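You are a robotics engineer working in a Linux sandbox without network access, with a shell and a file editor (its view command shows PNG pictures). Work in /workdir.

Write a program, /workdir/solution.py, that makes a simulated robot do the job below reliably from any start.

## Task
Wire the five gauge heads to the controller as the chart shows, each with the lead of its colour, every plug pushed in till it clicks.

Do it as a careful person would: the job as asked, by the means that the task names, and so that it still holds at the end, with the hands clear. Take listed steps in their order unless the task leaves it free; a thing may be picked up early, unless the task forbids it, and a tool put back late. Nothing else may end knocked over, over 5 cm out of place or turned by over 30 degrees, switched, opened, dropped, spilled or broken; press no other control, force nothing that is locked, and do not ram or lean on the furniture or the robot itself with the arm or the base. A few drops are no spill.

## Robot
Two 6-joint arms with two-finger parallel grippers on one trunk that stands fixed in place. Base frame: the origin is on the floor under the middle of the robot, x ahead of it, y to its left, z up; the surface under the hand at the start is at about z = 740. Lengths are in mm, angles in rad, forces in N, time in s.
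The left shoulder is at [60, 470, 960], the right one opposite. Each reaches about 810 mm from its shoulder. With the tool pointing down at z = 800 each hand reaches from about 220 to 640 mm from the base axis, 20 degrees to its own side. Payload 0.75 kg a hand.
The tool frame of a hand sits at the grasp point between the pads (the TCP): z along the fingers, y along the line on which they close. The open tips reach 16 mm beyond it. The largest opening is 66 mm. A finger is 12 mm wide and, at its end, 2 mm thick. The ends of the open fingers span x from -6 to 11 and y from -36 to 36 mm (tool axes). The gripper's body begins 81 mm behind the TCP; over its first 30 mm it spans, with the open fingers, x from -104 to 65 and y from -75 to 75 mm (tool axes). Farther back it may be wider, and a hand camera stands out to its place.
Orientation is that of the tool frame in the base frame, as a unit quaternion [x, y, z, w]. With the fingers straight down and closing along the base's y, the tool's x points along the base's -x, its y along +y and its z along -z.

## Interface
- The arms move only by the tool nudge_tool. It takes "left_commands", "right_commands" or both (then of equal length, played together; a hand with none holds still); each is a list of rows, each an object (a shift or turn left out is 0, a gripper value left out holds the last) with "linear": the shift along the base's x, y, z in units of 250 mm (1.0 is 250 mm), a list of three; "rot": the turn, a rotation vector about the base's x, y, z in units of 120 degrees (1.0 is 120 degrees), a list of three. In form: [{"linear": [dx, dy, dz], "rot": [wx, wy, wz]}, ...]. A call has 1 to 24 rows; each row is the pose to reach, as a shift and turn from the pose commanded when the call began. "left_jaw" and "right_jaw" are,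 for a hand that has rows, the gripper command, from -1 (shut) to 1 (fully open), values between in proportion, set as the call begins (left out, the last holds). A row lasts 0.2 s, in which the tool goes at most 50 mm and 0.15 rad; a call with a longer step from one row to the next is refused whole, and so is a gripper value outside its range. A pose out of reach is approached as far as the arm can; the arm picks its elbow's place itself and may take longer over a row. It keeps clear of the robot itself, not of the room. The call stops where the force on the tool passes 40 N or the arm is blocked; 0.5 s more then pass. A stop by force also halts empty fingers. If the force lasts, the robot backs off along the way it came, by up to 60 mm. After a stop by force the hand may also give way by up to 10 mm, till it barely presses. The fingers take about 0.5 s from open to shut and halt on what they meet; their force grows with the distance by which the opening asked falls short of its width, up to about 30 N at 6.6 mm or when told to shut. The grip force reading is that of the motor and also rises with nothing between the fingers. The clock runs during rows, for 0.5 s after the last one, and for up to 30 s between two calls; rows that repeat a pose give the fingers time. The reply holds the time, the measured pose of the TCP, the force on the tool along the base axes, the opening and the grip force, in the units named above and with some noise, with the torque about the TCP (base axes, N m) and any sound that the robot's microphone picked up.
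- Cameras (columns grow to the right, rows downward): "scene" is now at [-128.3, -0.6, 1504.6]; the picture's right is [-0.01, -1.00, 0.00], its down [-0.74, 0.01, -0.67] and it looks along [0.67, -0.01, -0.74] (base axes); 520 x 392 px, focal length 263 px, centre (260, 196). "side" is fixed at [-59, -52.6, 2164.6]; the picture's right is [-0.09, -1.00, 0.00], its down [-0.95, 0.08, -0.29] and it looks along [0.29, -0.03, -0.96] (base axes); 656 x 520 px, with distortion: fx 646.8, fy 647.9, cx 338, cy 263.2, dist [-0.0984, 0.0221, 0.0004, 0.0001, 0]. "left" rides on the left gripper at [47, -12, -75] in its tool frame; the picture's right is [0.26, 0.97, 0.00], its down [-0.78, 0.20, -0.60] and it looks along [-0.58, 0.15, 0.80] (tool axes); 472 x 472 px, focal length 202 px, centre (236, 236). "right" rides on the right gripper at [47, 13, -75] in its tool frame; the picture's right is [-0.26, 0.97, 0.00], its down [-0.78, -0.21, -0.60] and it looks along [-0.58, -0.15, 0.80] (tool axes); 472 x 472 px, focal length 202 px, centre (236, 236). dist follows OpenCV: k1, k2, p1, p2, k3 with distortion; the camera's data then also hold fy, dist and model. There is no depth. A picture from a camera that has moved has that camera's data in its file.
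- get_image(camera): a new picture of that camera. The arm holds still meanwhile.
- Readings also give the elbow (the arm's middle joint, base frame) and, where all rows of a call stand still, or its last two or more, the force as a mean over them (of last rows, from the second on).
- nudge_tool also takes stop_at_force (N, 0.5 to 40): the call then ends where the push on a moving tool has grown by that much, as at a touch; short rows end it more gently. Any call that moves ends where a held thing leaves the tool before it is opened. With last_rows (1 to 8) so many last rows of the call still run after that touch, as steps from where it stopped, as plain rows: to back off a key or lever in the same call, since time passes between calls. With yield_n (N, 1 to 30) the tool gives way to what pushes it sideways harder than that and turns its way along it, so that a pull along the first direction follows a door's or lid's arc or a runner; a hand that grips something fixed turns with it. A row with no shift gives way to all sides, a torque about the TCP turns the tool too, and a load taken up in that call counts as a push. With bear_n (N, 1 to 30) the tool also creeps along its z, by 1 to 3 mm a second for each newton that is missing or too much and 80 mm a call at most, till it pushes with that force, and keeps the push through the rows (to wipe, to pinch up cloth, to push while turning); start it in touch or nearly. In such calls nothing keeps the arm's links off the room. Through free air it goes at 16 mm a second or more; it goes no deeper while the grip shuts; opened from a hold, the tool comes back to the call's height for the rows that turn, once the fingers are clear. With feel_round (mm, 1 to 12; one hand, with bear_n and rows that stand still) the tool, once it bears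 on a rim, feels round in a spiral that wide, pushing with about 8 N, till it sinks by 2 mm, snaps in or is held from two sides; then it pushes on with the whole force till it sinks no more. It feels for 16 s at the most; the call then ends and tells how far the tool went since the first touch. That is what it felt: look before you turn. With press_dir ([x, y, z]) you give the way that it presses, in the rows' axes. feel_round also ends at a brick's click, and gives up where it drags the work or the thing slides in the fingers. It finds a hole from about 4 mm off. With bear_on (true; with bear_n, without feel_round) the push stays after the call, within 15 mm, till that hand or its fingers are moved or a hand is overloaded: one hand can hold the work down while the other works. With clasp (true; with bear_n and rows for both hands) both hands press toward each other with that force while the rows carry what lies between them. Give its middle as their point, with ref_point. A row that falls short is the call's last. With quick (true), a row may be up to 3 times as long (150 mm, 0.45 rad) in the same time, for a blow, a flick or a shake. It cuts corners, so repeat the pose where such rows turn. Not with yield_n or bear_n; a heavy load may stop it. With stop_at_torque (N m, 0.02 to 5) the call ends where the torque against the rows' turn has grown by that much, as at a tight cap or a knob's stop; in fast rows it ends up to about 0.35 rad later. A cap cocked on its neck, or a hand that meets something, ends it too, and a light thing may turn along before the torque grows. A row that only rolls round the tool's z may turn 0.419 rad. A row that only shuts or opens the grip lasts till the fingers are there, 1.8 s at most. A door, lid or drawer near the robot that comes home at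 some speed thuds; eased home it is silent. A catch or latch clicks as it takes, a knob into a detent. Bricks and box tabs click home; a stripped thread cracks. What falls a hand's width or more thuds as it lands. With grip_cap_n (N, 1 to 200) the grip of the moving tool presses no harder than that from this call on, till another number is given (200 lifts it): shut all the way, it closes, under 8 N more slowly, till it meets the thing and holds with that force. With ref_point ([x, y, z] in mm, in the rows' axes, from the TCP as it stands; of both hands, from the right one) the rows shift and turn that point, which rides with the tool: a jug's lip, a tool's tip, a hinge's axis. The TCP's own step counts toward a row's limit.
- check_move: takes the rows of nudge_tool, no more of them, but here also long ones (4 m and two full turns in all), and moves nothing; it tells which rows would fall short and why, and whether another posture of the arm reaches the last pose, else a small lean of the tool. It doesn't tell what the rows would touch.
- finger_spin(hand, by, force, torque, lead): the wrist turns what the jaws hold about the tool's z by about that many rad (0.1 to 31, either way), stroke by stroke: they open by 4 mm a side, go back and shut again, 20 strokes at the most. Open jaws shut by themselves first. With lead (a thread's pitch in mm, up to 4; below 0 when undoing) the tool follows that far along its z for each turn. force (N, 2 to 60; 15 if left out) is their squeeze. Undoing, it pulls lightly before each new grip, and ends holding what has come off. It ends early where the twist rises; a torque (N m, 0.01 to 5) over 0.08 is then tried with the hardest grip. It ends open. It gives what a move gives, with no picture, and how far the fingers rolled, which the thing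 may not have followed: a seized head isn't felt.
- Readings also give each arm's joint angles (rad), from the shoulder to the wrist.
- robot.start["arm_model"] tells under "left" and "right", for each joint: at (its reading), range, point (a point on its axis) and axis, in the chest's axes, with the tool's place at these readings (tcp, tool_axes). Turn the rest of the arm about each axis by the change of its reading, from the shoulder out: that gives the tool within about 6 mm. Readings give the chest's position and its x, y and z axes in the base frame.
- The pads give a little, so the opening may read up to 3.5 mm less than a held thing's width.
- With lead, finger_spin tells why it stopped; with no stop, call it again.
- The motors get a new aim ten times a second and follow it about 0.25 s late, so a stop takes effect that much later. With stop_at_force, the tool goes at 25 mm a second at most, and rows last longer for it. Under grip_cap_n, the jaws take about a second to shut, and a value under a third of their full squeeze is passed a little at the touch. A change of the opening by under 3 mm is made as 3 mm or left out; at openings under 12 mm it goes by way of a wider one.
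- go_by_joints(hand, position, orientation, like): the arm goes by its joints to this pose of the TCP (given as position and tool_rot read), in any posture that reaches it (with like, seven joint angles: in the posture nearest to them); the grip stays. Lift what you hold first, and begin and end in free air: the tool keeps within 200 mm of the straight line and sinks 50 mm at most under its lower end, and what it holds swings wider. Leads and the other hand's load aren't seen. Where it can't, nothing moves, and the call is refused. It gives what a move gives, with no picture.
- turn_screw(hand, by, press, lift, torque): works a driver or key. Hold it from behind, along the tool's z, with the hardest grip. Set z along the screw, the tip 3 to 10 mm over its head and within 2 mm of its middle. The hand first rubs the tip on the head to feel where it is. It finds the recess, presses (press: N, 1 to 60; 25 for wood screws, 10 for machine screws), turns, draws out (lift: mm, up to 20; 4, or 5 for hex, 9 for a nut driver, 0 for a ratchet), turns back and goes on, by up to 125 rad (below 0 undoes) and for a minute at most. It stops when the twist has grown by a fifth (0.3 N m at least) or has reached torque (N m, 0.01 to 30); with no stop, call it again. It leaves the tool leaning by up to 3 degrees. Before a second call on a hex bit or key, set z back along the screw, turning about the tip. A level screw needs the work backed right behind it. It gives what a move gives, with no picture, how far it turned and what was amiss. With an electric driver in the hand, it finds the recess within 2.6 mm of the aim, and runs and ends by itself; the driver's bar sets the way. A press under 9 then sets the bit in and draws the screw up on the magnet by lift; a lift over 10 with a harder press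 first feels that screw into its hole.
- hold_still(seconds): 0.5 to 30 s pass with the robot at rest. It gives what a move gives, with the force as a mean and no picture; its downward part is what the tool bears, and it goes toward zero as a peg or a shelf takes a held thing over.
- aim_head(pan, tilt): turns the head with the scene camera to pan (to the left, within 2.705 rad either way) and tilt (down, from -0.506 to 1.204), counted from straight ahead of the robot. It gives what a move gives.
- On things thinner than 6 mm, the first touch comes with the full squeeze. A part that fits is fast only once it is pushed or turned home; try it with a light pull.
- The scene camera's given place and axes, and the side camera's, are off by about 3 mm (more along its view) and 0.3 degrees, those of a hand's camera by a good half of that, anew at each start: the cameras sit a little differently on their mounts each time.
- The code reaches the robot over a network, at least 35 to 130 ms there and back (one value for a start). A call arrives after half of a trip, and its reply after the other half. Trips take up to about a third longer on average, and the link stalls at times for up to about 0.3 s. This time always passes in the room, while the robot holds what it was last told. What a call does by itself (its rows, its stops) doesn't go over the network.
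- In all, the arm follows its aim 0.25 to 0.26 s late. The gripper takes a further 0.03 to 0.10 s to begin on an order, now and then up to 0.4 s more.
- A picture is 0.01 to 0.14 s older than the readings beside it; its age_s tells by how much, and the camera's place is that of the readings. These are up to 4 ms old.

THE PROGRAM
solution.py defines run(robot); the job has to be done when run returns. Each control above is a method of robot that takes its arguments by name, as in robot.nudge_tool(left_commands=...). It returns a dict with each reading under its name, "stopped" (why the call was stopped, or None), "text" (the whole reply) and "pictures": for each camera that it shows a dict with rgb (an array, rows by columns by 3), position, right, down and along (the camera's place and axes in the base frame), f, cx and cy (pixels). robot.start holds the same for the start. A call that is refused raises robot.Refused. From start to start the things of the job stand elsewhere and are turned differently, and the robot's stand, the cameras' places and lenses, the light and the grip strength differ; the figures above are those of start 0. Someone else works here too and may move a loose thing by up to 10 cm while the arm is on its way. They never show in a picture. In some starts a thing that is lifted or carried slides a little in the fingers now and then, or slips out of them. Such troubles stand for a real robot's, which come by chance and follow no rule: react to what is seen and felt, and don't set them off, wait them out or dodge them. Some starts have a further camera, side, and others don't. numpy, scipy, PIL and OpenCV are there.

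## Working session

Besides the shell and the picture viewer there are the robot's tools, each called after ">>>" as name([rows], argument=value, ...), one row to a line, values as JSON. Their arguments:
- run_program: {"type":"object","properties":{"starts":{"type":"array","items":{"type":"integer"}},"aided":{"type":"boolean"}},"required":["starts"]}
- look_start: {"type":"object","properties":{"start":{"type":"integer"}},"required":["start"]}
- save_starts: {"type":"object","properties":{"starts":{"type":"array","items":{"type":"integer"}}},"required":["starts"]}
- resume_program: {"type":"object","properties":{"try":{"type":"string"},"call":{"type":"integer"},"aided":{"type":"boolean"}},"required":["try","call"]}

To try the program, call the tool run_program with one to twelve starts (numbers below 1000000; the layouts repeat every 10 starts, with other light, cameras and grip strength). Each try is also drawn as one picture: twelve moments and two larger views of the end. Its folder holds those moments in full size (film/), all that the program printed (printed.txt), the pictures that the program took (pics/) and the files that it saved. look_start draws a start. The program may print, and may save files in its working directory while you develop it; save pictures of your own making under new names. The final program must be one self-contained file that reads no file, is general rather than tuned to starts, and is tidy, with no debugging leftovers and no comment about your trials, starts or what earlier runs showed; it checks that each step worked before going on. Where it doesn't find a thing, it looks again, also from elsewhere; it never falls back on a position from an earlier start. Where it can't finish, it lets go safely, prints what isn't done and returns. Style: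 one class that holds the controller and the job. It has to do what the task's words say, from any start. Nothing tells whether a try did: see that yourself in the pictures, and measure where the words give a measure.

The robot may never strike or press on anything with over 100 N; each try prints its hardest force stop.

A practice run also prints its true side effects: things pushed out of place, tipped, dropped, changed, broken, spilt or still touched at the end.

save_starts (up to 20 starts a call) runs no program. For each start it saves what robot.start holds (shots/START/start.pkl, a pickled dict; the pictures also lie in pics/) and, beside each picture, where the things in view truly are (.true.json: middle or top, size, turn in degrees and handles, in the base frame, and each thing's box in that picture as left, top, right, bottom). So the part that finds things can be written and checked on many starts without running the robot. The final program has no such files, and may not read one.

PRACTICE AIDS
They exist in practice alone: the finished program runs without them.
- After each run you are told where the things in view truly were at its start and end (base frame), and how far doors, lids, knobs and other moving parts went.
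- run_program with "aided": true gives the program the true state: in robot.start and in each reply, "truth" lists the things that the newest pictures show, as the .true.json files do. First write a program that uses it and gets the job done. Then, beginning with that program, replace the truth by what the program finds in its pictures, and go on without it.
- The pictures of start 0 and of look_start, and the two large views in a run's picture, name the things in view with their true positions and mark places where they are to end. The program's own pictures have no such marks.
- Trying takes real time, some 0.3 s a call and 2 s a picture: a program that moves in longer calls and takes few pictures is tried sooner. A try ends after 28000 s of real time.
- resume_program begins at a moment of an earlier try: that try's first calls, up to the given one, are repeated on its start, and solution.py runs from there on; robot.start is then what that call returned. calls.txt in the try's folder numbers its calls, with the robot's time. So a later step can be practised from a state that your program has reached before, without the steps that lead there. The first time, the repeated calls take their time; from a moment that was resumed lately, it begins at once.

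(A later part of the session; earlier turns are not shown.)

```bash
cd /workdir; cat src/20_see.py src/22_chart.py
```

```text
    # -------------------------------------------------------------- the cameras

    @staticmethod
    def camera_pose(picture):
        axes = np.array([picture['right'], picture['down'], picture['along']]).T
        return frame(picture['position'], Rotation.from_matrix(axes).as_matrix())

    def look(self, camera):
        """A new picture with the true pose of its camera and the mask of what no finger hides."""
        if camera in HANDS:
            self.wait()
        picture = self.robot.get_image(camera=camera)['pictures'][camera]
        return self.view_of(camera, picture)

    def view_of(self, camera, picture):
        view = SimpleNamespace(camera=camera, rgb=np.ascontiguousarray(picture['rgb']), f=picture['f'],
                               centre=np.array([picture['cx'], picture['cy']]) - 0.5,
                               pose=self.camera_pose(picture))
        view.free = np.ones(view.rgb.shape[:2], np.uint8)
        if camera in HANDS:
            arm = self.arms[camera]
            read = view.pose @ inverse(arm.mount)
            read[:3, 3] = self.reply[camera + '_position']
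            view.joints = self.solve_joints(camera, read, arm.joints)[0]
            view.tool = self.true_forward(camera, view.joints)[0]
            view.pose = view.tool @ self.mount(camera)
            view.fingers = {side: self.finger_mask(view, side * (arm.width / 2 + 0.3)) for side in (1, -1)}
            view.free -= cv2.dilate(view.fingers[1] | view.fingers[-1], np.ones((5, 5)))
        return view

    def finger_mask(self, view, pad):
        mask = np.zeros(view.rgb.shape[:2], np.uint8)
        rings = [[(x, pad + np.sign(pad) * y, ring[0]) for x in ring[1:3] for y in ring[3:]] for ring in FINGER]
        for lower, upper in zip(rings, rings[1:]):
            corners = project(view, lower + upper, self.mount(view.camera))
            cv2.fillConvexPoly(mask, cv2.convexHull(np.clip(corners, -5000, 5000).round().astype(np.int32)), 1)
        return mask

    # ------------------------------------------------------------------ the rig

    @staticmethod
    def search(view, marks, places, height):
        """Starting from the best of these places (x, y, yaw), where marks (x, y, z, shade) match a picture."""
        x, y, z, shade = np.array(marks).T
        light = np.sqrt(view.rgb.min(2).astype(np.float32))
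        for size in (3, 1, 0):
            scores = []
            for part in np.array_split(places, len(places) // 5000 + 1):
                cos, sin = np.cos(part[:, 2:]), np.sin(part[:, 2:])
                pixels = project(view, np.stack([part[:, :1] + cos * x - sin * y, part[:, 1:2] + sin * x + cos * y,
                                                 height + z + 0 * cos], -1))
                free = sample(view.free, pixels)
                count = free.sum(1, keepdims=True) + 1e-6
                seen, wanted = (free * (values - (values * free).sum(1, keepdims=True) / count)
                                for values in (sample(light, pixels), shade))
                scores.append((seen * wanted).sum(1) / (np.linalg.norm(seen, axis=1) + 1e-6))
            scores = np.concatenate(scores) / np.linalg.norm(shade - shade.mean())
            best = places[scores.argmax()]
            places = best + size * grid(*[np.arange(-4, 5)] * 3) * [1, 1, 0.004]
        return best if scores.max() > 0.5 else None

    def find_rig(self, view):
        """The rig's place (x, y, yaw) from the head's picture, by its five white gauge heads."""
        marks = [(x, y, 40, .1) for x in (10, 40, 70) for y in range(-100, 101, 20)]
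        for y in GAUGES.values():
            marks += [(x, y + d, 30, 1) for x in (5, 15, 30, 45, 54) for d in (-17, 17)]
            marks += [(x, y + d, 30, 1) for x in (5, 54) for d in (-8, 0, 8)]
            marks += [(0, y + d, z, .8) for z in (-15, 0, 15) for d in (-17, 17)]
            marks += [(x, y + d, z, 0) for x, z in ((0, -35), (0, -48), (-25, -55)) for d in (-17, -8, 0, 8, 17)]
            marks += [(72, y + d, 30, 0) for d in (-17, 17)]
            marks += [(x, y + d, 30, 0) for x in (5, 17, 30, 42, 54) for d in (-35, 35)]
        places = grid(np.arange(420, 660, 12.), np.arange(-300, 300, 10.), np.radians(np.arange(-16, 17, 4.)))
        return self.search(view, marks, places, TABLE + SOCKET_HEIGHT)

    @staticmethod
    def front_picture(ink):
        height, width = ink.shape
        fine = np.full((4 * height, 4 * width), 0.12, np.float32)
        boxes = [(0, -6, 114, 46, .2)] + [(y, 3, 22.6, 27.3, .8) for y in GAUGES.values()]
        boxes += [(y, 0, *box) for y in SOCKETS.values() for box in ((7.4, 5.4, .58), (6.4, 4.4, .03))]
        for y, z, wide, high, shade in boxes:
            edges = np.array([FRONT_TOP - z - high, FRONT_TOP - z + high, FRONT_LEFT - y - wide, FRONT_LEFT - y + wide])
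            top, bottom, left, right = np.round((edges * FRONT_SCALE + .5) * 4).astype(int)
            fine[top:bottom, left:right] = shade
        on_gauge = np.abs(FRONT_LEFT - np.arange(width) / FRONT_SCALE) > 130
        plain = cv2.resize(fine, (width, height), interpolation=cv2.INTER_AREA)
        return np.where(ink > 0, np.where(on_gauge, .08, .7), plain).astype(np.float32)

    def match_front(self, view, pose, reach):
        """For each patch in view, its likeness at all shifts up to reach; pose is in the rig's frame."""
        lens = np.array([[view.f, 0, view.centre[0]], [0, view.f, view.centre[1]], [0, 0, 1]])
        plane = np.array([[0, 0, 0], [-1 / FRONT_SCALE, 0, FRONT_LEFT], [0, -1 / FRONT_SCALE, FRONT_TOP]])
        plane[:, 2] -= pose[:3, 3]
        warp, size = lens @ pose[:3, :3].T @ plane, self.front.shape[::-1]
        grey = cv2.cvtColor(view.rgb, cv2.COLOR_RGB2GRAY).astype(np.float32)
        margin = int(reach * FRONT_SCALE)
        flat = np.pad(cv2.warpPerspective(grey, warp, size, flags=cv2.INTER_CUBIC | cv2.WARP_INVERSE_MAP),
                      margin, 'edge')
        free = cv2.warpPerspective(view.free, warp, size, flags=cv2.INTER_NEAREST | cv2.WARP_INVERSE_MAP)
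        matches = []
        for y, z, wide, high in PATCHES:
            point = np.array([0, y, z])
            edges = np.array([FRONT_TOP - z - high, FRONT_TOP - z + high, FRONT_LEFT - y - wide, FRONT_LEFT - y + wide])
            top, bottom, left, right = np.round(edges * FRONT_SCALE).astype(int) + [0, 1, 0, 1]
            pixels = project(view, point + np.array([[0, 0, 0], [0, 1, 0], [0, 0, 1]]), pose)
            detail = np.linalg.norm(pixels[1:] - pixels[0], axis=1)
            if ((point - pose[:3, 3]) @ pose[:3, 2] < 30 or detail.min() < 0.45
                    or free[top:bottom, left:right].mean() < (0.97 if reach < 5 else 0.3)):
                continue
            blur = 0.75 * FRONT_SCALE / detail
            patch = cv2.GaussianBlur(self.front[top - 9:bottom + 9, left - 9:right + 9], (0, 0), blur[0], None, blur[1])
            around = flat[top:bottom + 2 * margin, left:right + 2 * margin]
            matches.append((point, cv2.matchTemplate(around, patch[9:-9, 9:-9], cv2.TM_CCOEFF_NORMED)))
        return matches

    def front_points(self, view, pose, reach):
        points, pixels, scores = [], [], []
        for point, match in self.match_front(view, pose, reach):
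            middle = len(match) // 2
            row, column = np.unravel_index(match.argmax(), match.shape)
            if match[row, column] > 0.62 and 0 < min(row, column) and max(row, column) < 2 * middle:
                shift = [0, column + peak(*match[row, column - 1:column + 2]) - middle,
                         row + peak(*match[row - 1:row + 2, column]) - middle]
                points.append(point)
                pixels.append(project(view, point - np.array(shift) / FRONT_SCALE, pose))
                scores.append(match[row, column])
        return np.array(points), np.array(pixels), np.array(scores)

    def fit_front(self, view, reach, doubt):
        """The camera's pose in the rig's frame, from the front's lettering and sockets."""
        expected = inverse(self.rig) @ view.pose
        starts, stages = [expected], [(4.5, 1.), (3, .4), (1.7, .25)]
        if reach > 5:
            matches = self.match_front(view, expected, reach)
            if not matches:
                return None
            play = int(reach / 5 * FRONT_SCALE) * 2 + 1
            votes = sum(cv2.dilate(np.maximum(match, 0) ** 3, np.ones((play, play))) for _, match in matches)
            votes, starts = cv2.GaussianBlur(votes, (0, 0), play / 3), []
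            for _ in range(4):
                row, column = np.unravel_index(votes.argmax(), votes.shape)
                starts.append(moved(expected, np.r_[0, column - len(votes) // 2, row - len(votes) // 2] / FRONT_SCALE))
                cv2.circle(votes, (int(column), int(row)), int(7 * FRONT_SCALE), 0, -1)
            stages.insert(0, (min(reach, 8), 2.))
        best, prior = None, np.linalg.inv(doubt)
        for pose in starts:
            for search, noise in stages:
                points, pixels, scores = self.front_points(view, pose, search)
                if len(points) < 2:
                    break
                for _ in range(6):
                    misses = project(view, points, pose) - pixels
                    weight = 1 / noise / np.sqrt(1 + (misses ** 2).sum(1) / (2 * noise) ** 2)
                    rates = -(pixel_rates(view, points, pose, pose[:3, 3]) * weight[:, None, None]).reshape(-1, 6)
                    rest = (misses * weight[:, None]).ravel()
                    pose = moved(pose, -np.linalg.solve(rates.T @ rates + prior,
                                                        rates.T @ rest + prior @ gap(expected, pose)))
            else:
                good = np.linalg.norm(misses, axis=1) < 0.9
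                score = (scores[good] - 0.5).sum()
                if best is None or score > best.score:
                    best = SimpleNamespace(pose=pose, score=score, count=good.sum(), rates=rates, rest=rest)
        return best

    def camera_in_rig(self, hand, joints):
        """Where the model puts a hand's camera in the rig's frame, and how that changes with the errors."""
        tool, rates, load = self.true_forward(hand, joints)
        camera = tool @ self.mount(hand)
        rates[:3] += np.cross(rates[3:].T, camera[:3, 3] - tool[:3, 3]).T
        change = np.zeros((6, len(self.errors)))
        change[:3, :3] = -np.eye(3)
        change[:, 3] = np.r_[np.cross(camera[:3, 3] - self.rig[:3, 3], [0, 0, 1]), 0, 0, -1]
        change[:, 4:8] = rates[:, 1:5] * load
        change[:, self.arms[hand].errors] = np.hstack([rates, np.kron(np.eye(2), tool[:3, :3]), np.eye(6)[:, :3]])
        return inverse(self.rig) @ camera, np.kron(np.eye(2), self.rig[:3, :3].T) @ change

    def calibrate(self):
        """Fit the rig's place and the errors of the arms' readings to all sightings of the rig."""
        for _ in range(4):
            self.rig = frame(self.errors[:3], turn('z', np.degrees(self.errors[3])))
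            normal = np.diag(1 / np.maximum(self.spread, 1e-3) ** 2)
            pull = normal @ (self.errors - self.errors_prior)
            for seen in self.sightings:
                pose, change = self.camera_in_rig(seen.hand, seen.joints)
                rest, rates = seen.rest + seen.rates @ gap(seen.pose, pose), seen.rates @ change
                seen.misfit = np.linalg.norm(rest)
                weight = 1 / (1 + (seen.misfit / 6) ** 2) if seen.settled else 1
                normal, pull = normal + weight * rates.T @ rates, pull + weight * rates.T @ rest
            self.errors = self.errors - np.linalg.solve(normal, pull)
        self.rig = frame(self.errors[:3], turn('z', np.degrees(self.errors[3])))
        self.doubt = np.linalg.inv(normal)
        for seen in self.sightings:
            seen.settled = True

    def sight_rig(self, view):
        """Find the rig in a hand's picture and learn from it. Gives the rig's pose as that picture shows it."""
        hand = view.camera
        change = self.camera_in_rig(hand, view.joints)[1]
        scatter = np.diag([.35] * 3 + [.0015] * 3) ** 2
        doubt = change @ self.doubt @ change.T + 4 * scatter
        blur = np.sqrt(np.trace(doubt[:3, :3]) + 130 ** 2 * np.trace(doubt[3:, 3:]))
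        fit = self.fit_front(view, min(2 * blur, 30), doubt)
        if fit is None or fit.count < 4:
            return None
        basis, rates = np.linalg.qr(fit.rates)
        whiten = np.linalg.inv(np.linalg.cholesky(np.eye(len(rates)) + rates @ scatter @ rates.T))
        self.sightings.append(SimpleNamespace(hand=hand, joints=view.joints, pose=fit.pose, settled=False,
                                              rates=whiten @ rates, rest=whiten @ basis.T @ fit.rest))
        self.calibrate()
        view.tool = self.true_forward(hand, view.joints)[0]
        view.pose = view.tool @ self.mount(hand)
        return view.pose @ inverse(fit.pose)

    # ---------------------------------------------------------------- the plugs

    @staticmethod
    def plug_model():
        """Points whose convex hulls are a plug's body, its boot, its cable's start and its nose's top."""
        corner = np.array([d for d in grid(*[[0, .4, 1, 2.4]] * 3) if d.max() > 2] + [np.ones(3)])
        corner = BODY - ROUNDING + ROUNDING * corner / np.linalg.norm(corner, axis=1)[:, None]
        angles = np.arange(24) * np.pi / 12

        def ring(x, radius):
            return np.c_[np.full(24, x), radius * np.cos(angles), radius * np.sin(angles)]

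        return [(corner * grid(*[[-1, 1]] * 3)[:, None]).reshape(-1, 3), np.r_[ring(-15, 5.05), ring(-27, 2.85)],
                np.r_[ring(-27, 4), ring(-41, 7)], grid([BODY[0], TIP], [-5.95, 5.95], [3.95])]

    @staticmethod
    def likeness(rgb, colour):
        """How much each pixel looks like a lead of this colour, from 0 to 1."""
        smooth = cv2.GaussianBlur(rgb.astype(np.float32), (0, 0), 0.6)
        red, green, blue = smooth.transpose(2, 0, 1)
        light = smooth.max(2) + 14
        if colour == 'white':
            strength = smooth.min(2)
            closed = cv2.morphologyEx(strength, cv2.MORPH_CLOSE, np.ones((11, 11)))
            ground = cv2.morphologyEx(closed, cv2.MORPH_OPEN, np.ones((45, 45)))
            strength = strength - ground
            like = (strength / (265 - ground) - 0.22) / 0.2 - 12 * np.maximum(np.ptp(smooth, axis=2) / light - 0.2, 0)
        else:
            strength, least, full = {
                'red': (red - np.maximum(green, blue) - 1.2 * np.maximum(green - blue, 0), .08, .3),
                'green': (green - np.maximum(red, blue), .04, .18),
                'blue': (blue - np.maximum(red, green), .07, .2),
                'yellow': (np.minimum(red, green) - blue - 0.8 * np.maximum(red - green, 0), .1, .26)}[colour]
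            like = (strength / light - least) / (full - least)
        share = strength / np.maximum(cv2.dilate(strength, np.ones((5, 5))), 6)
        return np.clip(like, 0, 1) * np.clip((share - 0.2) / 0.4, 0, 1)

    def shade(self, rgb, colour):
        """A picture that falls off at the edge of a plug of this colour, also where a white one lies in shadow."""
        if colour == 'white':
            return cv2.GaussianBlur(rgb.astype(np.float32), (0, 0), 0.6).min(2) / 60
        return self.likeness(rgb, colour)

    def outline(self, view, plug):
        """Points of a plug's outline in a picture: in its own frame, their pixels, normals and part."""
        hulls = []
        for part in self.plug_parts:
            pixels = project(view, apply(plug, part))
            order = cv2.convexHull(pixels.astype(np.float32), returnPoints=False)[:, 0]
            hulls.append((part[order], pixels[order]))
        found = []
        for index in (0, 1, 3):
            points, pixels = hulls[index]
            edges = np.roll(pixels, -1, 0) - pixels
            lengths = np.linalg.norm(edges, axis=1) + 1e-9
            ends = np.r_[0, np.cumsum(lengths)]
            along = np.linspace(0, ends[-1], int(np.clip(ends[-1] / 1.5, 8, 120)) + 2)[1:-1]
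            edge = np.searchsorted(ends, along) - 1
            share = ((along - ends[edge]) / lengths[edge])[:, None]
            points = points[edge] + (np.roll(points, -1, 0) - points)[edge] * share
            normals = edges[edge][:, ::-1] * [1, -1] / lengths[edge, None]
            spots = pixels[edge] + edges[edge] * share
            normals *= np.sign(((spots - pixels.mean(0)) * normals).sum(1))[:, None]
            keep = np.ones(len(spots), bool)
            for other, (_, hull) in enumerate(hulls):
                if other != index and (index, other) != (0, 3):
                    hull = hull.astype(np.float32)
                    keep &= [cv2.pointPolygonTest(hull, spot, True) < -1.2 for spot in spots.tolist()]
            found.append((points[keep], spots[keep], normals[keep], np.full(keep.sum(), index)))
        return [np.concatenate(column) for column in zip(*found)]

    @staticmethod
    def find_edges(image, spots, normals, reach):
        """Along each normal, the offset and strength of the best edge: a fall, or any change of colour."""
        offsets = np.arange(-reach - 2, reach + 2.01, 0.25)
        profiles = sample(image, spots[:, None] + normals[:, None] * offsets[:, None])
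        slope = 4 * gaussian_filter1d(profiles, 2.4, axis=1, order=1)
        slope = -slope if slope.ndim == 2 else np.linalg.norm(slope, axis=2)
        merit = slope * np.exp(-0.5 * (offsets / reach / 1.2) ** 2)
        merit[:, :8] = merit[:, -8:] = -1
        merit[:, 1:-1][(slope[:, 1:-1] < slope[:, :-2]) | (slope[:, 1:-1] < slope[:, 2:])] = -1
        rows, best = np.arange(len(spots)), np.clip(merit.argmax(1), 1, len(offsets) - 2)
        fine = peak(slope[rows, best - 1], slope[rows, best], slope[rows, best + 1])
        return offsets[best] + 0.25 * fine, np.where(merit[rows, best] > 0, slope[rows, best], 0)

    def fit_plug(self, view, like, expected, spread, free, start=None, reaches=(8, 5, 3, 2)):
        """Fit a plug's outline to a picture; spread is how far it may be from the expected pose, in its axes."""
        axes = np.kron(np.eye(2), expected[:3, :3])
        prior = axes @ np.diag(1 / np.square(spread)) @ axes.T
        plug, colours = expected if start is None else start, view.rgb.astype(np.float32)
        for reach in (*reaches, 1.2, 1.2):
            points, spots, normals, parts = self.outline(view, plug)
            if len(spots) < 8:
                return None
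            visible = sample(free.astype(np.float32), spots[None])[0] > 0.99
            if reach > 1.5:
                offsets, strength = self.find_edges(like, spots, normals, reach)
                use, noise = visible & (strength > 0.08) & (parts < 3), reach / 5
            else:
                offsets, strength = self.find_edges(colours, spots, normals, reach)
                use, noise = visible & (strength > 9), 0.25
            if use.sum() < 8:
                return None
            points, targets, normals = points[use], (spots + normals * offsets[:, None])[use], normals[use]
            for _ in range(3):
                placed = apply(plug, points)
                misses = ((project(view, placed) - targets) * normals).sum(1)
                rates = (pixel_rates(view, placed, view.pose, plug[:3, 3]) * normals[..., None]).sum(1)
                weight = 1 / (1 + (misses / noise / 1.5) ** 2) / noise ** 2 / 3
                normal = rates.T @ (rates * weight[:, None]) + prior
                plug = moved(plug, -np.linalg.solve(normal, rates.T @ (weight * misses) + prior @ gap(expected, plug)))
        agree = np.abs(misses) < 0.6
        quality, nose = (agree[part[use]].sum() / max(1, (visible & part).sum()) for part in (parts < 3, parts == 3))
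        return SimpleNamespace(pose=plug, quality=quality, nose=nose, shown=visible[parts < 3].mean())

    # ---------------------------------------------------------------- the chart

    def find_chart(self, view):
        """The chart's place (x, y, yaw), by its dark boxes and bars on white paper."""
        marks = [(y, z, 1) for y in range(-200, 181, 20) for z in (84, 112, -92)]
        for row in CHART_ROWS:
            marks += [(y, row + z, 1) for y in (188, 176, -202, -214) for z in (-9, 9)]
            marks += [(y, row + z, .8) for y in (162, 120) for z in (-8, 8)]
            marks += [(y, row + z, .25) for y in (106, 85, 64, -64, -85, -106) for z in (-7, 7)]
            marks += [(y, row + z, 0) for y in (-118, -165, -190) for z in (-9, 0, 9)]
            marks += [(y, row + 17, .8) for y in range(-100, 101, 40)]
        marks = [(*turn('y', CHART_LEAN) @ [0, y, z], shade) for y, z, shade in marks]
        places = grid(np.arange(600, 860, 8.), np.arange(-300, 300, 8.), np.radians(np.arange(-20, 21, 4.)))
        return self.search(view, marks, places, CHART_HEIGHT)

    def glyph(self, y, half, height):
        """The character that the rig's front has about y, above its socket, scaled to a height in mm."""
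        left, right = (int((FRONT_LEFT - y + d) * FRONT_SCALE) for d in (-half, half))
        ink = self.ink[:int((FRONT_TOP - 6) * FRONT_SCALE), left:right]
        column, row, wide, high = cv2.boundingRect(ink)
        ink = np.pad(ink[row:row + high, column:column + wide], high // 8).astype(np.float32)
        return cv2.GaussianBlur(cv2.resize(ink, None, None, height / high, height / high, cv2.INTER_AREA), (0, 0), 1.2)

    def chart_evidence(self, view, place):
        """How well each row of the chart matches each colour, gauge and channel: 3 x 5 x 5, 0 where hidden."""
        chart = frame([*place[:2], CHART_HEIGHT], turn('ZY', np.degrees(place[2]), CHART_LEAN))
        grey = cv2.cvtColor(view.rgb, cv2.COLOR_RGB2GRAY).astype(np.float32)
        likes = [self.likeness(view.rgb, colour) for colour in COLOURS[:4]]
        letters = [-self.glyph(y, 12, 24.5) for y in GAUGES.values()]
        digits = [self.glyph(y - 12.5, 5.5, 21.5) for y in CHANNELS.values()]
        evidence = np.zeros((3, 5, 5))
        for index, row in enumerate(CHART_ROWS):
            def pixels(y, wide, high):
                points = grid([0], y - np.arange(-wide, wide + 1), row - np.arange(-high, high + 1))
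                return project(view, apply(chart, points)).reshape(2 * wide + 1, -1, 2).transpose(1, 0, 2).copy()

            bar = np.hstack([pixels(y, 20, 6) for y in (80, -80)])
            free = sample(view.free, bar) > 0
            if free.mean() > 0.4:
                shares = [sample(like, bar)[free].mean() for like in likes]
                evidence[0, index] = shares + [1 - max(shares)]
            for column, y, wide, glyphs in ((1, 141, 21, letters), (2, -178, 16, digits)):
                if sample(view.free, pixels(y, wide - 6, 13)).all():
                    cell = sample(grey, pixels(y, wide, 21))
                    evidence[column, index] = [cv2.matchTemplate(cell, glyph, cv2.TM_CCOEFF_NORMED).max()
                                               for glyph in glyphs]
        return evidence

    def read_chart(self, place):
        """Each colour's gauge and channel, read with the hands' cameras, or None if the chart can't be read."""
        total, count = np.zeros((3, 5, 5)), np.zeros((3, 5, 5))
        for x, z, tilt, aside in ((320, 930, 0, 0), (370, 950, 15, 9), (370, 950, 15, -9), (430, 900, 10, 0)):
            for hand in sorted(HANDS, key=lambda hand: -SIDE[hand] * place[1]):
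                y = SIDE[hand] * max(SIDE[hand] * place[1], 70)
                yaw = np.degrees(np.arctan2(place[1] - 15 - y, place[0] - x)) + aside
                view = self.look(hand) if self.travel(hand, tool_frame([x, y, z], yaw, tilt), 66) else None
                found = view and self.find_chart(view)
                evidence = np.zeros((3, 5, 5)) if found is None else self.chart_evidence(view, found)
                legible = evidence.max(2, keepdims=True) > 0.7
                if legible[1:].sum() < 3:
                    continue
                place, total, count = found, total + evidence * legible, count + legible
                scores = total / np.maximum(count, 1)
                picks = scores.argmax(2)
                if scores.max(2).min() > 0.7 and (np.sort(picks) == np.arange(5)).all():
                    return {COLOURS[colour]: (list(GAUGES)[gauge], list(CHANNELS)[channel])
                            for colour, gauge, channel in picks.T}
        return None
```

```bash
cd /workdir; cat dev.py; cat sm.sh; cat build.py; ls runs | tail -30; cat shots/1/pics/000_scene.true.json | head -c 3500
```

```text
import pickle, time, traceback
np.set_printoptions(precision=2, suppress=True, linewidth=200)
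def show(p):
    return f"{np.round(p[:3,3],1)} {np.round(Rotation.from_matrix(p[:3,:3]).as_euler('ZYX',degrees=True),1)}"
def hshow(held):
    g=inverse(held); return f"tip {np.round(apply(g,[0,0,16.5]),1)} tilt {np.degrees(np.arctan2(g[0,2],-g[2,2])):.1f} yaxis {g[:3,1].round(2)}"
class Dev(Wiring):
    def __init__(s, robot):
        s.f=open('log.txt','w'); s.views=[]; s.calls=[]; s.n=0; s.truth=robot.start.get('truth'); s.t0=time.time(); s.watch=None; s.fits=[]
        super().__init__(robot)
    def say(s,*a):
        print(f"[{s.n} t{s.reply['clock']:.0f} r{time.time()-s.t0:.0f}]",*a,file=s.f); s.f.flush()
    def call(s,control,**k):
        ok=super().call(control,**k); s.n+=1
        if not ok:
            try: getattr(s.robot,control)(**k)
            except Exception as e: s.say('REFUSED',control,str(e)[:300])
            return ok
        s.calls.append((s.n,control,k,{a:b for a,b in s.reply.items() if a not in('pictures','truth','text')},{h:s.arms[h].joints.copy() for h in HANDS}))
        if s.reply['stopped']: s.say('STOP',s.reply['stopped'][:90],[s.tool(h)[:3,3].round() for h in HANDS])
        if 'reach' in s.reply['text']: s.say('REACH',[l for l in s.reply['text'].split('\n') if 'reach' in l])
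        if s.reply.get('heard') and not(s.watch and s.reply['heard']=='snap'): s.say('HEARD',s.reply['heard'])
        if s.watch:
            h,held,sock=s.watch; e=s.tip_error(h,held,sock); s.trace.append('%.1f'%e[0]+('(%.1f,%.1f)'%tuple(e[1:]) if -5<e[0]<1.5 else '')+('!' if s.reply.get('heard') else '')+('S' if s.reply['stopped'] else ''))
        return ok
    def look(s,cam):
        if cam in HANDS: s.wait()
        r=s.robot.get_image(camera=cam); s.n+=1; s.truth=r.get('truth')
        v=s.view_of(cam,r['pictures'][cam]); v.n=s.n; v.truth=s.truth; v.seated=dict(s.seated); v.rig=s.rig; v.errors=s.errors.copy(); v.width=s.arms[cam].width if cam in HANDS else 0; s.views.append(v); return v
    def fit_front(s,view,*a):
        view.front=super().fit_front(view,*a); return view.front
    def fit_plug(s,view,*a,**k):
        f=super().fit_plug(view,*a,**k)
        if f is not None: s.fits.append(f)
        return f
    def bestfit(s,view,pose):
        view.fit=min(s.fits,key=lambda f:np.linalg.norm(f.pose[:2,3]-pose[:2,3]),default=None); return view.fit
    def sight_rig(s,view):
        before=inverse(s.rig)@view.pose
        r=super().sight_rig(view)
        if r is None: s.say('rig NOT seen',view.camera)
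        else:
            g=gap(before,view.front.pose); s.say('rig',view.camera,'n',view.front.count,'jump',g[:3],np.degrees(g[3:]),'misfit %.1f'%s.sightings[-1].misfit,'loc-glob',(r[:3,3]-s.rig[:3,3]))
        return r
    def learn_arms(s,p):
        r=super().learn_arms(p); e=s.errors; s.say('RIG',r,p,e[:4],'sag',np.degrees(e[4:8]))
        for h in HANDS:
            a=e[s.arms[h].errors]; s.say(h,np.degrees(a[:6]),a[6:9],np.degrees(a[9:12]),a[12:])
        return r
    def chart_evidence(s,v,p):
        e=super().chart_evidence(v,p); s.say('chart view',v.camera,p,e.max(2)[1:].ravel()); return e
    def read_chart(s,p):
        r=super().read_chart(p); s.say('CHART',p,r); return r
    def tplugs(s,col):
        return [(frame(np.array(t['centre'],float),turn('z',t['yaw']+90))@frame([-2.6,0,0]),t) for t in s.truth or [] if t['name']==col+' gauge plug']
    def near(s,col,pos):
        tr=sorted(s.tplugs(col),key=lambda a:np.linalg.norm(a[0][:3,3]-pos))[:1]
        return [(p[:3,3].round(1),t['yaw']+90,t['tilt'],t['foot_top_z']) for p,t in tr]
    def map_table(s,view):
        view.kind='survey'; super().map_table(view)
        s.say('survey',view.camera,view.tool[:3,3].round(),' '.join(f"{p.colour[0]}({p.pose[0,3]:.0f},{p.pose[1,3]:.0f},{heading(p.pose):.0f}|{p.score:.2f})" for p in s.loose if p.fresh))
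    def gtxt(s,g): return None if g is None else f"{g.hand} {'direct' if g.direct else 'move'} tilt {g.tilt} lean {g.lean} along {g.kind[0]} high {g.kind[1]} flip {g.flip} open {g.opening} cost {g.cost:.1f}"
    def choose_grasp(s,p,*a):
        g=super().choose_grasp(p,*a)
        if g: s.say('  option',p.socket,p.pose[:3,3].round(),'%.0f roll %.0f'%(heading(p.pose),p.roll),s.gtxt(g))
        return g
    def next_step(s,colour,sockets):
        r=super().next_step(colour,sockets); s.say('PLAN',colour,r and f"{r[0].socket} ({r[0].pose[0,3]:.0f},{r[0].pose[1,3]:.0f},{heading(r[0].pose):.0f} r{r[0].roll:.0f}) "+s.gtxt(r[1])); return r
    def examine(s,view,plug,*a):
        s.fits=[]; view.kind='close'; view.colour=plug.colour; view.expected=plug.pose.copy(); r=super().examine(view,plug,*a); f=s.bestfit(view,plug.pose)
        s.say('close',r,None if f is None else 'q%.2f '%f.quality+show(f.pose),'truth',s.near(plug.colour,plug.pose[:3,3])); return r
    def centre_on_lead(s,view,plug,spot):
        b=plug.pose@spot; view.kind='lead'; view.expected=b; r=super().centre_on_lead(view,plug,spot); s.say('close',r,'lead',show(b),'shift',(plug.pose@spot-b)[:2,3]); return r
    def fit_held(s,view,colour,held):
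        s.fits=[]; view.kind='held'; view.colour=colour; view.expected=view.tool@held; r=super().fit_held(view,colour,held); f=s.bestfit(view,view.tool@r)
        s.say('held',None if f is None else 'q%.2f '%f.quality+hshow(r),'w',s.arms[view.camera].width); return r
    def grip(s,h,opening):
        r=super().grip(h,opening); s.say('grip',h,opening,'->',r,'at',s.tool(h)[:3,3].round(1),'F',s.reply[h+'_wrist_force']); return r
    def choose_place(s,*a):
        t=time.process_time(); r=super().choose_place(*a); s.say('  place',None if r[1] is None else show(r[1]),'cost %.1f %.1fs'%(r[0],time.process_time()-t)); return r
    def lay_down(s,plug,*a):
        super().lay_down(plug,*a); s.say('LAID',plug.colour,show(plug.pose)); s.look('scene')
    def run_in(s,h,held,sock,off):
        s.watch=(h,held,sock); s.trace=[]
        r=super().run_in(h,held,sock,off); s.watch=None
        if r is None: s.say('RUN-IN FAILED',' '.join(s.trace))
        s.trace=s.trace[-2:]; return r
    def note_tether(s,view,plug,held):
        super().note_tether(view,plug,held)
        if plug.tether: s.say('TETHER',plug.colour,plug.tether)
    def press(s,h,held,sock,off,lag,*a):
        s.watch=(h,held,sock); s.trace.append('|')
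        r=super().press(h,held,sock,off,lag,*a); s.watch=None
        s.say('CLICKED' if r else 'MISSED',off,' '.join(s.trace)); s.trace=[]; return r
    def inspect(s,colour,name):
        s.fits=[]; r=super().inspect(colour,name); v=s.views[-1]; v.kind='inspect'; v.colour=colour; v.name=name; f=v.fit=max(s.fits,key=lambda f:f.quality,default=None)
        s.say('INSPECT',colour,name,r and round(r,1),f and 'q%.2f'%f.quality,s.near(colour,s.socket(name)[:3,3])); return r
    def get_ready(s):
        try: return super().get_ready()
        except Exception: s.say(traceback.format_exc()); raise
    def wire_all(s):
        try: super().wire_all()
        except Exception: s.say(traceback.format_exc()); raise
    def wire(s,*a,**k):
        n=s.n; super().wire(*a,**k)
        if s.n>n: s.say('SEATED',len(s.seated),*s.seated); s.look('scene'); s.save()
    def travel(s,h,pose,*a,**k):
        r=super().travel(h,pose,*a,**k)
        if not r: s.say('TRAVEL FAILED',h,show(pose),s.posture(h,pose,.1))
        return r
    def go(s,h,pose,*a,**k):
        r=super().go(h,pose,*a,**k)
        if not r: s.say('GO FAILED',h,show(pose))
        return r
    def save(s):
        V=[SimpleNamespace(**{k:x for k,x in vars(v).items() if k not in('free','fingers','rgb')}) for v in s.views]
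        pickle.dump(dict(views=V,calls=s.calls,errors=s.errors,sightings=s.sightings,arms=s.arms,rig=s.rig),open('dump.pkl','wb'))
def run(robot):
    w=Dev(robot); w.trace=[]
    try: w.run()
    except Exception: w.say(traceback.format_exc()); print('ERR')
    w.say('END',w.seated,len(w.home)); w.save()
# sm.sh RUNDIR : one-line story of a dev run
grep -e PLAN -e CLICKED -e LAID -e HEARD -e TETHER -e "close False" -e STOP -e MISSED runs/$1/log.txt | sed -E 's/^\[([0-9]+) [^]]*\] /\1:/; s/^[0-9]+:CLICKED.*/*/; s/^[0-9]+:MISSED.*/miss/; s/^[0-9]+:STOP.*held thing.*/SLIP/; s/^[0-9]+:STOP.*/S/; s/^[0-9]+:close False.*/notseen/; s/PLAN ([a-z])[a-z]* ([A-Z0-9]+) \(([^ ]*) r([-0-9]+)\) ([lr])[a-z]* ([dm])[a-z]* tilt ([0-9]+) lean ([-0-9]+) along ([-0-9]+) high ([0-9]) flip ([01]).*cost ([0-9]+).*/\1\2(\3)\6 l\8 a\9/; s/ l0//; s/ a4$//; s/^[0-9]+:LAID ([a-z])[a-z]* \[ *([-0-9]+)\.[0-9]* +([-0-9]+)\..*/>(\2,\3)/' | tr '\n' ' '; echo
import sys,glob,base64,cv2,textwrap
ink=cv2.imread('ink.png',0); b=base64.b64encode(cv2.imencode('.png',(ink>0).astype('uint8')*255,[cv2.IMWRITE_PNG_BILEVEL,1,cv2.IMWRITE_PNG_COMPRESSION,9])[1]).decode()
txt=''.join(open(f).read() for f in sorted(glob.glob('src/*.py')))
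txt=txt.replace('@INK@','(\n'+'\n'.join("    '"+l+"'" for l in textwrap.wrap(b,108))+')')
open('core.py','w').write(txt)
extra=''.join('\n\n'+open(f).read() for f in sys.argv[1:])
open('solution.py','w').write(txt+extra)
017_start127
017_start128
017_start129
018_start127
020_start120
021_start128
022_start127
023_start127
024_start130
024_start131
024_start132
024_start133
024_start134
024_start135
024_start136
024_start137
024_start138
024_start139
026_start130
027_start130
028_start138
029_start138
030_start140
030_start141
030_start143
030_start147
030_start148
030_start149
030_start150
030_start158
{"time_s": 0.0, "things": [{"name": "red gauge lead", "centre": [399.0, -153.0, 743.0], "corners": [[431.0, -403.0, 747.0], [355.0, 94.0, 747.0], [355.0, 94.0, 747.0], [431.0, -403.0, 747.0]], "top_z": 747.0, "box": [244, 195, 376, 205]}, {"name": "red gauge plug", "centre": [350.0, 118.0, 747.0], "size": [16.0, 14.0, 53.0], "yaw": 13.0, "tilt": 90, "foot_top_z": [740.0, 754.0], "box": [229, 202, 244, 208]}, {"name": "red gauge plug", "centre": [434.0, -427.0, 747.0], "size": [16.0, 14.0, 53.0], "yaw": -171.0, "tilt": 90, "foot_top_z": [740.0, 754.0], "box": [375, 192, 389, 198]}, {"name": "blue gauge lead", "centre": [299.0, -175.0, 743.0], "corners": [[329.0, -424.0, 747.0], [301.0, 75.0, 747.0], [301.0, 75.0, 747.0], [329.0, -424.0, 747.0]], "top_z": 747.0, "box": [247, 217, 388, 228]}, {"name": "blue gauge plug", "centre": [307.0, 98.0, 747.0], "size": [16.0, 14.0, 53.0], "yaw": -15.0, "tilt": 90, "foot_top_z": [740.0, 754.0], "box": [233, 212, 247, 219]}, {"name": "blue gauge plug", "centre": [332.0, -449.0, 747.0], "size": [16.0, 14.0, 53.0], "yaw": -172.0, "tilt": 90, "foot_top_z": [740.0, 754.0], "box": [387, 216, 403, 222]}, {"name": "yellow gauge lead", "centre":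 [490.0, -142.0, 743.0], "corners": [[531.0, -391.0, 747.0], [449.0, 106.0, 747.0], [449.0, 106.0, 747.0], [531.0, -391.0, 747.0]], "top_z": 747.0, "box": [243, 175, 367, 185]}, {"name": "yellow gauge plug", "centre": [445.0, 131.0, 747.0], "size": [16.0, 14.0, 53.0], "yaw": 9.0, "tilt": 90, "foot_top_z": [740.0, 754.0], "box": [229, 182, 243, 187]}, {"name": "yellow gauge plug", "centre": [535.0, -415.0, 747.0], "size": [16.0, 14.0, 53.0], "yaw": -171.0, "tilt": 90, "foot_top_z": [740.0, 754.0], "box": [367, 172, 380, 177]}, {"name": "green gauge lead", "centre": [391.0, -7.0, 743.0], "corners": [[416.0, 238.0, 747.0], [416.0, 238.0, 747.0], [358.0, -255.0, 747.0], [358.0, -255.0, 747.0]], "top_z": 747.0, "box": [208, 187, 339, 210]}, {"name": "green gauge plug", "centre": [411.0, 262.0, 747.0], "size": [16.0, 14.0, 53.0], "yaw": 10.0, "tilt": 90, "foot_top_z": [740.0, 754.0], "box": [194, 187, 208, 192]}, {"name": "green gauge plug", "centre": [357.0, -280.0, 747.0], "size": [16.0, 14.0, 53.0], "yaw": 179.0, "tilt": 90, "foot_top_z": [740.0, 754.0], "box": [338, 207, 354, 213]}, {"name": "white gauge lead", "centre": [264.0, 63.0, 743.0], "corners": [[309.0, -182.0, 747.0], [220.0, 310.0, 747.0], [220.0, 310.0, 747.0], [309.0, -182.0, 747.0]], "top_z": 747.0, "box": [176, 219, 319, 235]}, {"name": "white gauge plug", "centre": [216.0, 334.0, 747.0], "size": [16.0, 14.0, 53.0], "yaw": 10.0, "tilt": 90, "foot_top_z": [740.0, 754.0]}, {"name": "white gauge plug", "centre": [310.0, -207.0, 747.0], "size": [16.0, 14.0, 53.0], "yaw": -178.0, "tilt": 90, "foot_top_z": [740.0, 754.0], "box": [319, 217, 335, 223]}]}
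```

```bash
cd /workdir; bash sm.sh 030_start141; grep -n "survey" runs/030_start141/log.txt | sed -n 1,200p | cut -c1-200 | awk 'NR>28 && NR<110'
```

```text
79:wE(307,-205,-88)m >(360,-440) 102:wE(357,-443,-82)d 103:bB(311,98,86)d 103:rA(352,116,103)d 103:gD(354,-277,-91)m >(400,-620) 125:gCH5(410,-73,95)d a-3 126:yC(446,127,99)m l-7 >(280,480) 152:yCH1(451,-34,-71)d l7 153:yCH1(451,-34,-71)d l7 S * 196:yC(278,477,97)d * 243:gCH5(410,-73,96)d a-3 * 286:gD(400,-616,-83)d * 346:rA(350,116,102)m a10 >(360,260) 374:rA(361,261,91)d S S S * 424:rCH2(402,-216,-77)d * 504:wE(350,-437,-61)d * 588:wCH3(265,106,99)d 675:wCH3(228,664,-104)m l-14 notseen notseen 736:wCH3(227,664,-105)m l-14 a10 notseen notseen 874:wCH3(226,666,-103)m l-14 a-3 notseen notseen 932:wCH3(227,665,-106)m l-14 a-9 notseen notseen 996:wCH3(226,664,-102)m l-14 a10 notseen notseen 1060:wCH3(226,665,-104)m l-14 a-3 notseen notseen 1124:wCH3(226,664,-102)m l-14 a-9 notseen notseen 1261:wCH3(225,665,-100)m l-14 notseen notseen 1326:wCH3(226,664,-101)m l-14 a10 notseen notseen 1375:wCH3(472,667,173)m a-3 notseen notseen 1514:wCH3(469,667,175)m notseen notseen 1578:wCH3(227,664,-104)m l-14 a-9 notseen notseen 1594:bB(297,98,87)d 1599:bCH4(321,-447,-74)m >(400,-440) 1623:bB(294,89,91)d * 1674:bCH4(332,-283,-86)d * 1768:wCH3(248,94,100)d l7 a-3 * 
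214:[424 t542 r1756] survey right [ 461. -113.  935.] r(402,-216,-77|1.36)
229:[468 t587 r1964] survey right [ 374. -411.  981.] b(325,-448,-74|1.25) w(350,-437,-61|1.33)
230:[471 t592 r1977] survey left [378. 114. 983.] b(325,-448,-74|1.25) w(350,-437,-61|1.33) b(285,97,97|1.11) w(264,109,98|0.91)
231:[474 t598 r1988] survey left [398. 599. 975.] b(325,-448,-74|1.25) w(350,-437,-61|1.33) b(285,97,97|1.11) w(264,109,98|0.91)
232:[477 t602 r1996] survey right [ 378. -115.  983.] b(325,-448,-74|1.25) w(350,-437,-61|1.33) b(285,97,97|1.11) w(264,109,98|0.91)
233:[481 t608 r2011] survey left [374. 412. 976.] b(325,-448,-74|1.25) w(350,-437,-61|1.33) b(285,97,97|1.11) w(264,109,98|0.91) w(250,664,-72|0.81)
234:[484 t612 r2020] survey left [457. 115. 934.] b(325,-448,-74|1.25) w(350,-437,-61|1.33) b(285,97,97|1.11) w(264,109,98|0.91) w(250,664,-72|0.81)
235:[488 t619 r2037] survey right [ 460. -114.  934.] b(325,-448,-74|1.25) w(350,-437,-61|1.33) b(285,97,97|1.11) w(264,109,98|0.91) w(250,664,-72|0.81)
236:[492 t625 r2046] survey left [462. 402. 936.] b(325,-448,-74|1.25) w(350,-437,-61|1.33) b(285,97,97|1.11) w(264,109,98|0.91) w(250,664,-72|0.81)
237:[495 t627 r2050] survey right [ 461. -401.  936.] b(325,-448,-74|1.25) w(350,-437,-61|1.33) b(285,97,97|1.11) w(264,109,98|0.91) w(250,664,-72|0.81) w(557,-671,-96|0.71)
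238:[498 t631 r2058] survey right [ 403. -602.  977.] b(325,-448,-74|1.25) w(350,-437,-61|1.33) b(285,97,97|1.11) w(264,109,98|0.91) w(250,664,-72|0.81) w(557,-671,-96|0.71)
239:[501 t635 r2068] survey left [290. 649. 867.] b(325,-448,-74|1.25) w(350,-437,-61|1.33) b(285,97,97|1.11) w(264,109,98|0.91) w(250,664,-72|0.81) w(557,-671,-96|0.71)
240:[504 t641 r2085] survey left [291.  49. 865.] b(325,-448,-74|1.25) w(350,-437,-61|1.33) b(285,97,97|1.11) w(250,664,-72|0.81) w(557,-671,-96|0.71) w(264,108,102|1.05)
256:[551 t694 r2267] survey left [379. 115. 983.] b(285,98,98|1.07) w(265,107,95|0.92)
257:[555 t702 r2286] survey right [ 377. -116.  983.] b(285,98,98|1.07) w(265,107,95|0.92)
258:[559 t707 r2300] survey left [377. 408. 976.] b(285,98,98|1.07) w(265,107,95|0.92) w(250,667,-72|0.93)
259:[562 t711 r2309] survey left [399. 600. 976.] b(285,98,98|1.07) w(265,107,95|0.92) w(250,667,-72|0.93)
260:[565 t716 r2322] survey left [461. 115. 932.] b(285,98,98|1.07) w(265,107,95|0.92) w(250,667,-72|0.93)
261:[569 t723 r2341] survey right [ 461. -115.  931.] b(285,98,98|1.07) w(265,107,95|0.92) w(250,667,-72|0.93)
262:[573 t729 r2353] survey left [459. 402. 937.] b(285,98,98|1.07) w(265,107,95|0.92) w(250,667,-72|0.93)
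263:[576 t731 r2360] survey right [ 461. -401.  937.] b(285,98,98|1.07) w(265,107,95|0.92) w(250,667,-72|0.93)
264:[579 t734 r2365] survey right [ 375. -408.  974.] b(285,98,98|1.07) w(265,107,95|0.92) w(250,667,-72|0.93) b(321,-447,-74|1.20)
265:[582 t738 r2373] survey right [ 401. -599.  975.] b(285,98,98|1.07) w(265,107,95|0.92) w(250,667,-72|0.93) b(321,-447,-74|1.20)
266:[585 t742 r2383] survey left [289. 650. 866.] b(285,98,98|1.07) w(265,107,95|0.92) w(250,667,-72|0.93) b(321,-447,-74|1.20)
267:[588 t748 r2401] survey left [290.  49. 865.] w(250,667,-72|0.93) b(321,-447,-74|1.20) b(286,97,96|1.08) w(265,106,99|1.05)
275:[607 t782 r2533] survey left [379. 115. 984.] b(296,98,88|1.11)
276:[610 t786 r2543] survey left [459. 117. 931.] b(296,98,88|1.11)
277:[614 t792 r2557] survey right [ 459. -402.  918.] b(296,98,88|1.11) w(557,-671,-96|0.70)
278:[617 t795 r2567] survey left [460. 401. 936.] b(296,98,88|1.11) w(557,-671,-96|0.70)
279:[620 t798 r2574] survey right [ 376. -410.  975.] b(296,98,88|1.11) w(557,-671,-96|0.70) b(321,-447,-74|1.20)
280:[623 t800 r2580] survey left [376. 410. 975.] b(296,98,88|1.11) w(557,-671,-96|0.70) b(321,-447,-74|1.20) w(250,664,-72|0.90)
281:[626 t804 r2589] survey left [400. 600. 976.] b(296,98,88|1.11) w(557,-671,-96|0.70) b(321,-447,-74|1.20) w(250,664,-72|0.90)
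282:[629 t807 r2599] survey right [ 400. -601.  966.] b(296,98,88|1.11) w(557,-671,-96|0.70) b(321,-447,-74|1.20) w(250,664,-72|0.90)
283:[632 t812 r2613] survey right [ 459. -118.  929.] b(296,98,88|1.11) w(557,-671,-96|0.70) b(321,-447,-74|1.20) w(250,664,-72|0.90)
284:[635 t815 r2621] survey right [ 379. -116.  985.] b(296,98,88|1.11) w(557,-671,-96|0.70) b(321,-447,-74|1.20) w(250,664,-72|0.90) w(265,95,-76|0.78)
285:[639 t822 r2635] survey left [289. 649. 867.] b(296,98,88|1.11) w(557,-671,-96|0.70) b(321,-447,-74|1.20) w(250,664,-72|0.90) w(265,95,-76|0.78) w(229,794,-79|0.70)
286:[642 t828 r2649] survey left [290.  48. 863.] w(557,-671,-96|0.70) b(321,-447,-74|1.20) w(250,664,-72|0.90) w(229,794,-79|0.70) b(298,98,84|1.22) w(266,98,-81|0.92)
287:[645 t832 r2660] survey left [288. 203. 864.] w(557,-671,-96|0.70) b(321,-447,-74|1.20) w(250,664,-72|0.90) w(229,794,-79|0.70) w(266,98,-81|0.92) b(298,96,84|1.28)
288:[649 t840 r2676] survey right [289. -48. 866.] w(557,-671,-96|0.70) b(321,-447,-74|1.20) w(250,664,-72|0.90) w(229,794,-79|0.70) w(266,98,-81|0.92) b(298,96,84|1.28)
289:[653 t847 r2690] survey left [288. 501. 868.] w(557,-671,-96|0.70) b(321,-447,-74|1.20) w(250,664,-72|0.90) w(266,98,-81|0.92) b(298,96,84|1.28) w(221,807,0|0.77) w(228,703,-82|0.73)
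290:[656 t852 r2697] survey left [370.  49. 862.] w(557,-671,-96|0.70) b(321,-447,-74|1.20) w(250,664,-72|0.90) w(266,98,-81|0.92) b(298,96,84|1.28) w(221,807,0|0.77) w(228,703,-82|0.73)
291:[659 t856 r2703] survey left [367. 202. 858.] w(557,-671,-96|0.70) b(321,-447,-74|1.20) w(250,664,-72|0.90) w(266,98,-81|0.92) b(298,96,84|1.28) w(221,807,0|0.77) w(228,703,-82|0.73)
292:[662 t862 r2709] survey left [367. 650. 866.] w(557,-671,-96|0.70) b(321,-447,-74|1.20) w(250,664,-72|0.90) w(266,98,-81|0.92) b(298,96,84|1.28) w(221,807,0|0.77) w(228,703,-82|0.73) w(468,667,174
293:[665 t866 r2712] survey left [418. 648. 864.] w(557,-671,-96|0.70) b(321,-447,-74|1.20) w(250,664,-72|0.90) w(266,98,-81|0.92) b(298,96,84|1.28) w(221,807,0|0.77) w(228,703,-82|0.73) w(468,667,174
294:[668 t869 r2715] survey left [419. 499. 867.] w(557,-671,-96|0.70) b(321,-447,-74|1.20) w(250,664,-72|0.90) w(266,98,-81|0.92) b(298,96,84|1.28) w(221,807,0|0.77) w(228,703,-82|0.73) w(468,667,174
295:[671 t873 r2720] survey right [372. -49. 863.] w(557,-671,-96|0.70) b(321,-447,-74|1.20) w(250,664,-72|0.90) w(266,98,-81|0.92) b(298,96,84|1.28) w(221,807,0|0.77) w(228,703,-82|0.73) w(468,667,17
296:[675 t880 r2727] survey left [292. 351. 867.] w(557,-671,-96|0.70) b(321,-447,-74|1.20) w(250,664,-72|0.90) w(266,98,-81|0.92) b(298,96,84|1.28) w(221,807,0|0.77) w(228,703,-82|0.73) w(468,667,174
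302:[686 t898 r2747] survey left [401. 599. 975.] 
303:[689 t901 r2751] survey left [374. 411. 973.] w(249,667,-73|0.91)
304:[692 t904 r2756] survey left [460. 402. 935.] w(249,667,-73|0.91)
305:[695 t907 r2759] survey right [ 463. -400.  937.] w(249,667,-73|0.91) w(557,-671,-96|0.73)
306:[698 t910 r2763] survey right [ 375. -409.  975.] w(249,667,-73|0.91) w(557,-671,-96|0.73) b(321,-447,-74|1.22)
307:[701 t914 r2768] survey right [ 402. -600.  977.] w(249,667,-73|0.91) w(557,-671,-96|0.73) b(321,-447,-74|1.22)
308:[704 t917 r2773] survey left [458. 112. 934.] w(249,667,-73|0.91) w(557,-671,-96|0.73) b(321,-447,-74|1.22)
309:[707 t921 r2779] survey left [379. 113. 981.] w(249,667,-73|0.91) w(557,-671,-96|0.73) b(321,-447,-74|1.22) b(297,98,88|1.17)
310:[711 t930 r2790] survey right [ 461. -116.  932.] w(249,667,-73|0.91) w(557,-671,-96|0.73) b(321,-447,-74|1.22) b(297,98,88|1.17)
311:[714 t933 r2794] survey right [ 380. -115.  981.] w(249,667,-73|0.91) w(557,-671,-96|0.73) b(321,-447,-74|1.22) b(297,98,88|1.17)
312:[718 t940 r2802] survey left [287. 649. 865.] w(249,667,-73|0.91) w(557,-671,-96|0.73) b(321,-447,-74|1.22) b(297,98,88|1.17)
313:[721 t943 r2806] survey left [290. 501. 868.] w(249,667,-73|0.91) w(557,-671,-96|0.73) b(321,-447,-74|1.22) b(297,98,88|1.17) w(223,807,-3|0.75) w(225,780,-173|0.70)
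314:[724 t947 r2812] survey left [371. 650. 863.] w(249,667,-73|0.91) w(557,-671,-96|0.73) b(321,-447,-74|1.22) b(297,98,88|1.17) w(223,807,-3|0.75) w(225,780,-173|0.70)
315:[727 t950 r2817] survey left [369. 499. 864.] w(249,667,-73|0.91) w(557,-671,-96|0.73) b(321,-447,-74|1.22) b(297,98,88|1.17) w(223,807,-3|0.75) w(225,780,-173|0.70)
316:[730 t954 r2821] survey left [420. 651. 865.] w(249,667,-73|0.91) w(557,-671,-96|0.73) b(321,-447,-74|1.22) b(297,98,88|1.17) w(223,807,-3|0.75) w(225,780,-173|0.70)
317:[733 t957 r2826] survey right [ 418. -649.  861.] w(249,667,-73|0.91) w(557,-671,-96|0.73) b(321,-447,-74|1.22) b(297,98,88|1.17) w(223,807,-3|0.75) w(225,780,-173|0.70)
318:[736 t962 r2833] survey left [290. 348. 866.] w(249,667,-73|0.91) w(557,-671,-96|0.73) b(321,-447,-74|1.22) b(297,98,88|1.17) w(223,807,-3|0.75) w(225,780,-173|0.70) w(227,664,-105|1.03)
324:[747 t979 r2856] survey left [401. 598. 973.] 
325:[750 t982 r2860] survey left [374. 409. 974.] w(249,664,-72|0.90)
326:[753 t985 r2865] survey left [460. 400. 935.] w(249,664,-72|0.90)
327:[756 t989 r2871] survey left [379. 113. 984.] w(249,664,-72|0.90) b(296,98,88|1.16)
328:[759 t993 r2876] survey left [459. 116. 934.] w(249,664,-72|0.90) b(296,98,88|1.16)
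329:[763 t1000 r2884] survey right [ 402. -599.  979.] w(249,664,-72|0.90) b(296,98,88|1.16) b(321,-448,-76|1.02)
330:[766 t1003 r2889] survey right [ 457. -400.  935.] w(249,664,-72|0.90) b(296,98,88|1.16) b(321,-448,-76|1.02) w(557,-671,-96|0.71)
331:[769 t1006 r2893] survey right [ 375. -409.  973.] w(249,664,-72|0.90) b(296,98,88|1.16) w(557,-671,-96|0.71) b(321,-447,-74|1.18)
332:[772 t1010 r2898] survey right [ 461. -114.  938.] w(249,664,-72|0.90) b(296,98,88|1.16) w(557,-671,-96|0.71) b(321,-447,-74|1.18)
333:[775 t1013 r2903] survey right [ 378. -113.  982.] w(249,664,-72|0.90) b(296,98,88|1.16) w(557,-671,-96|0.71) b(321,-447,-74|1.18) w(265,95,-76|0.74)
334:[779 t1020 r2909] survey left [289. 649. 865.] w(249,664,-72|0.90) b(296,98,88|1.16) w(557,-671,-96|0.71) b(321,-447,-74|1.18) w(265,95,-76|0.74) w(231,784,-80|0.70)
335:[782 t1026 r2918] survey left [291.  50. 867.] w(249,664,-72|0.90) w(557,-671,-96|0.71) b(321,-447,-74|1.18) w(231,784,-80|0.70) b(299,98,84|1.22) w(266,98,-81|0.95)
336:[785 t1030 r2924] survey left [290. 201. 863.] w(249,664,-72|0.90) w(557,-671,-96|0.71) b(321,-447,-74|1.18) w(231,784,-80|0.70) w(266,98,-81|0.95) b(298,96,84|1.28)
337:[789 t1037 r2933] survey right [290. -50. 865.] w(249,664,-72|0.90) w(557,-671,-96|0.71) b(321,-447,-74|1.18) w(231,784,-80|0.70) w(266,98,-81|0.95) b(298,96,84|1.28)
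338:[793 t1044 r2942] survey left [290. 500. 867.] w(249,664,-72|0.90) w(557,-671,-96|0.71) b(321,-447,-74|1.18) w(231,784,-80|0.70) w(266,98,-81|0.95) b(298,96,84|1.28) w(229,702,-82|0.74)
339:[796 t1050 r2949] survey left [370.  48. 864.] w(249,664,-72|0.90) w(557,-671,-96|0.71) b(321,-447,-74|1.18) w(231,784,-80|0.70) w(266,98,-81|0.95) b(298,96,84|1.28) w(229,702,-82|0.74)
340:[799 t1054 r2954] survey left [370. 204. 861.] w(249,664,-72|0.90) w(557,-671,-96|0.71) b(321,-447,-74|1.18) w(231,784,-80|0.70) w(266,98,-81|0.95) b(298,96,84|1.28) w(229,702,-82|0.74)
```

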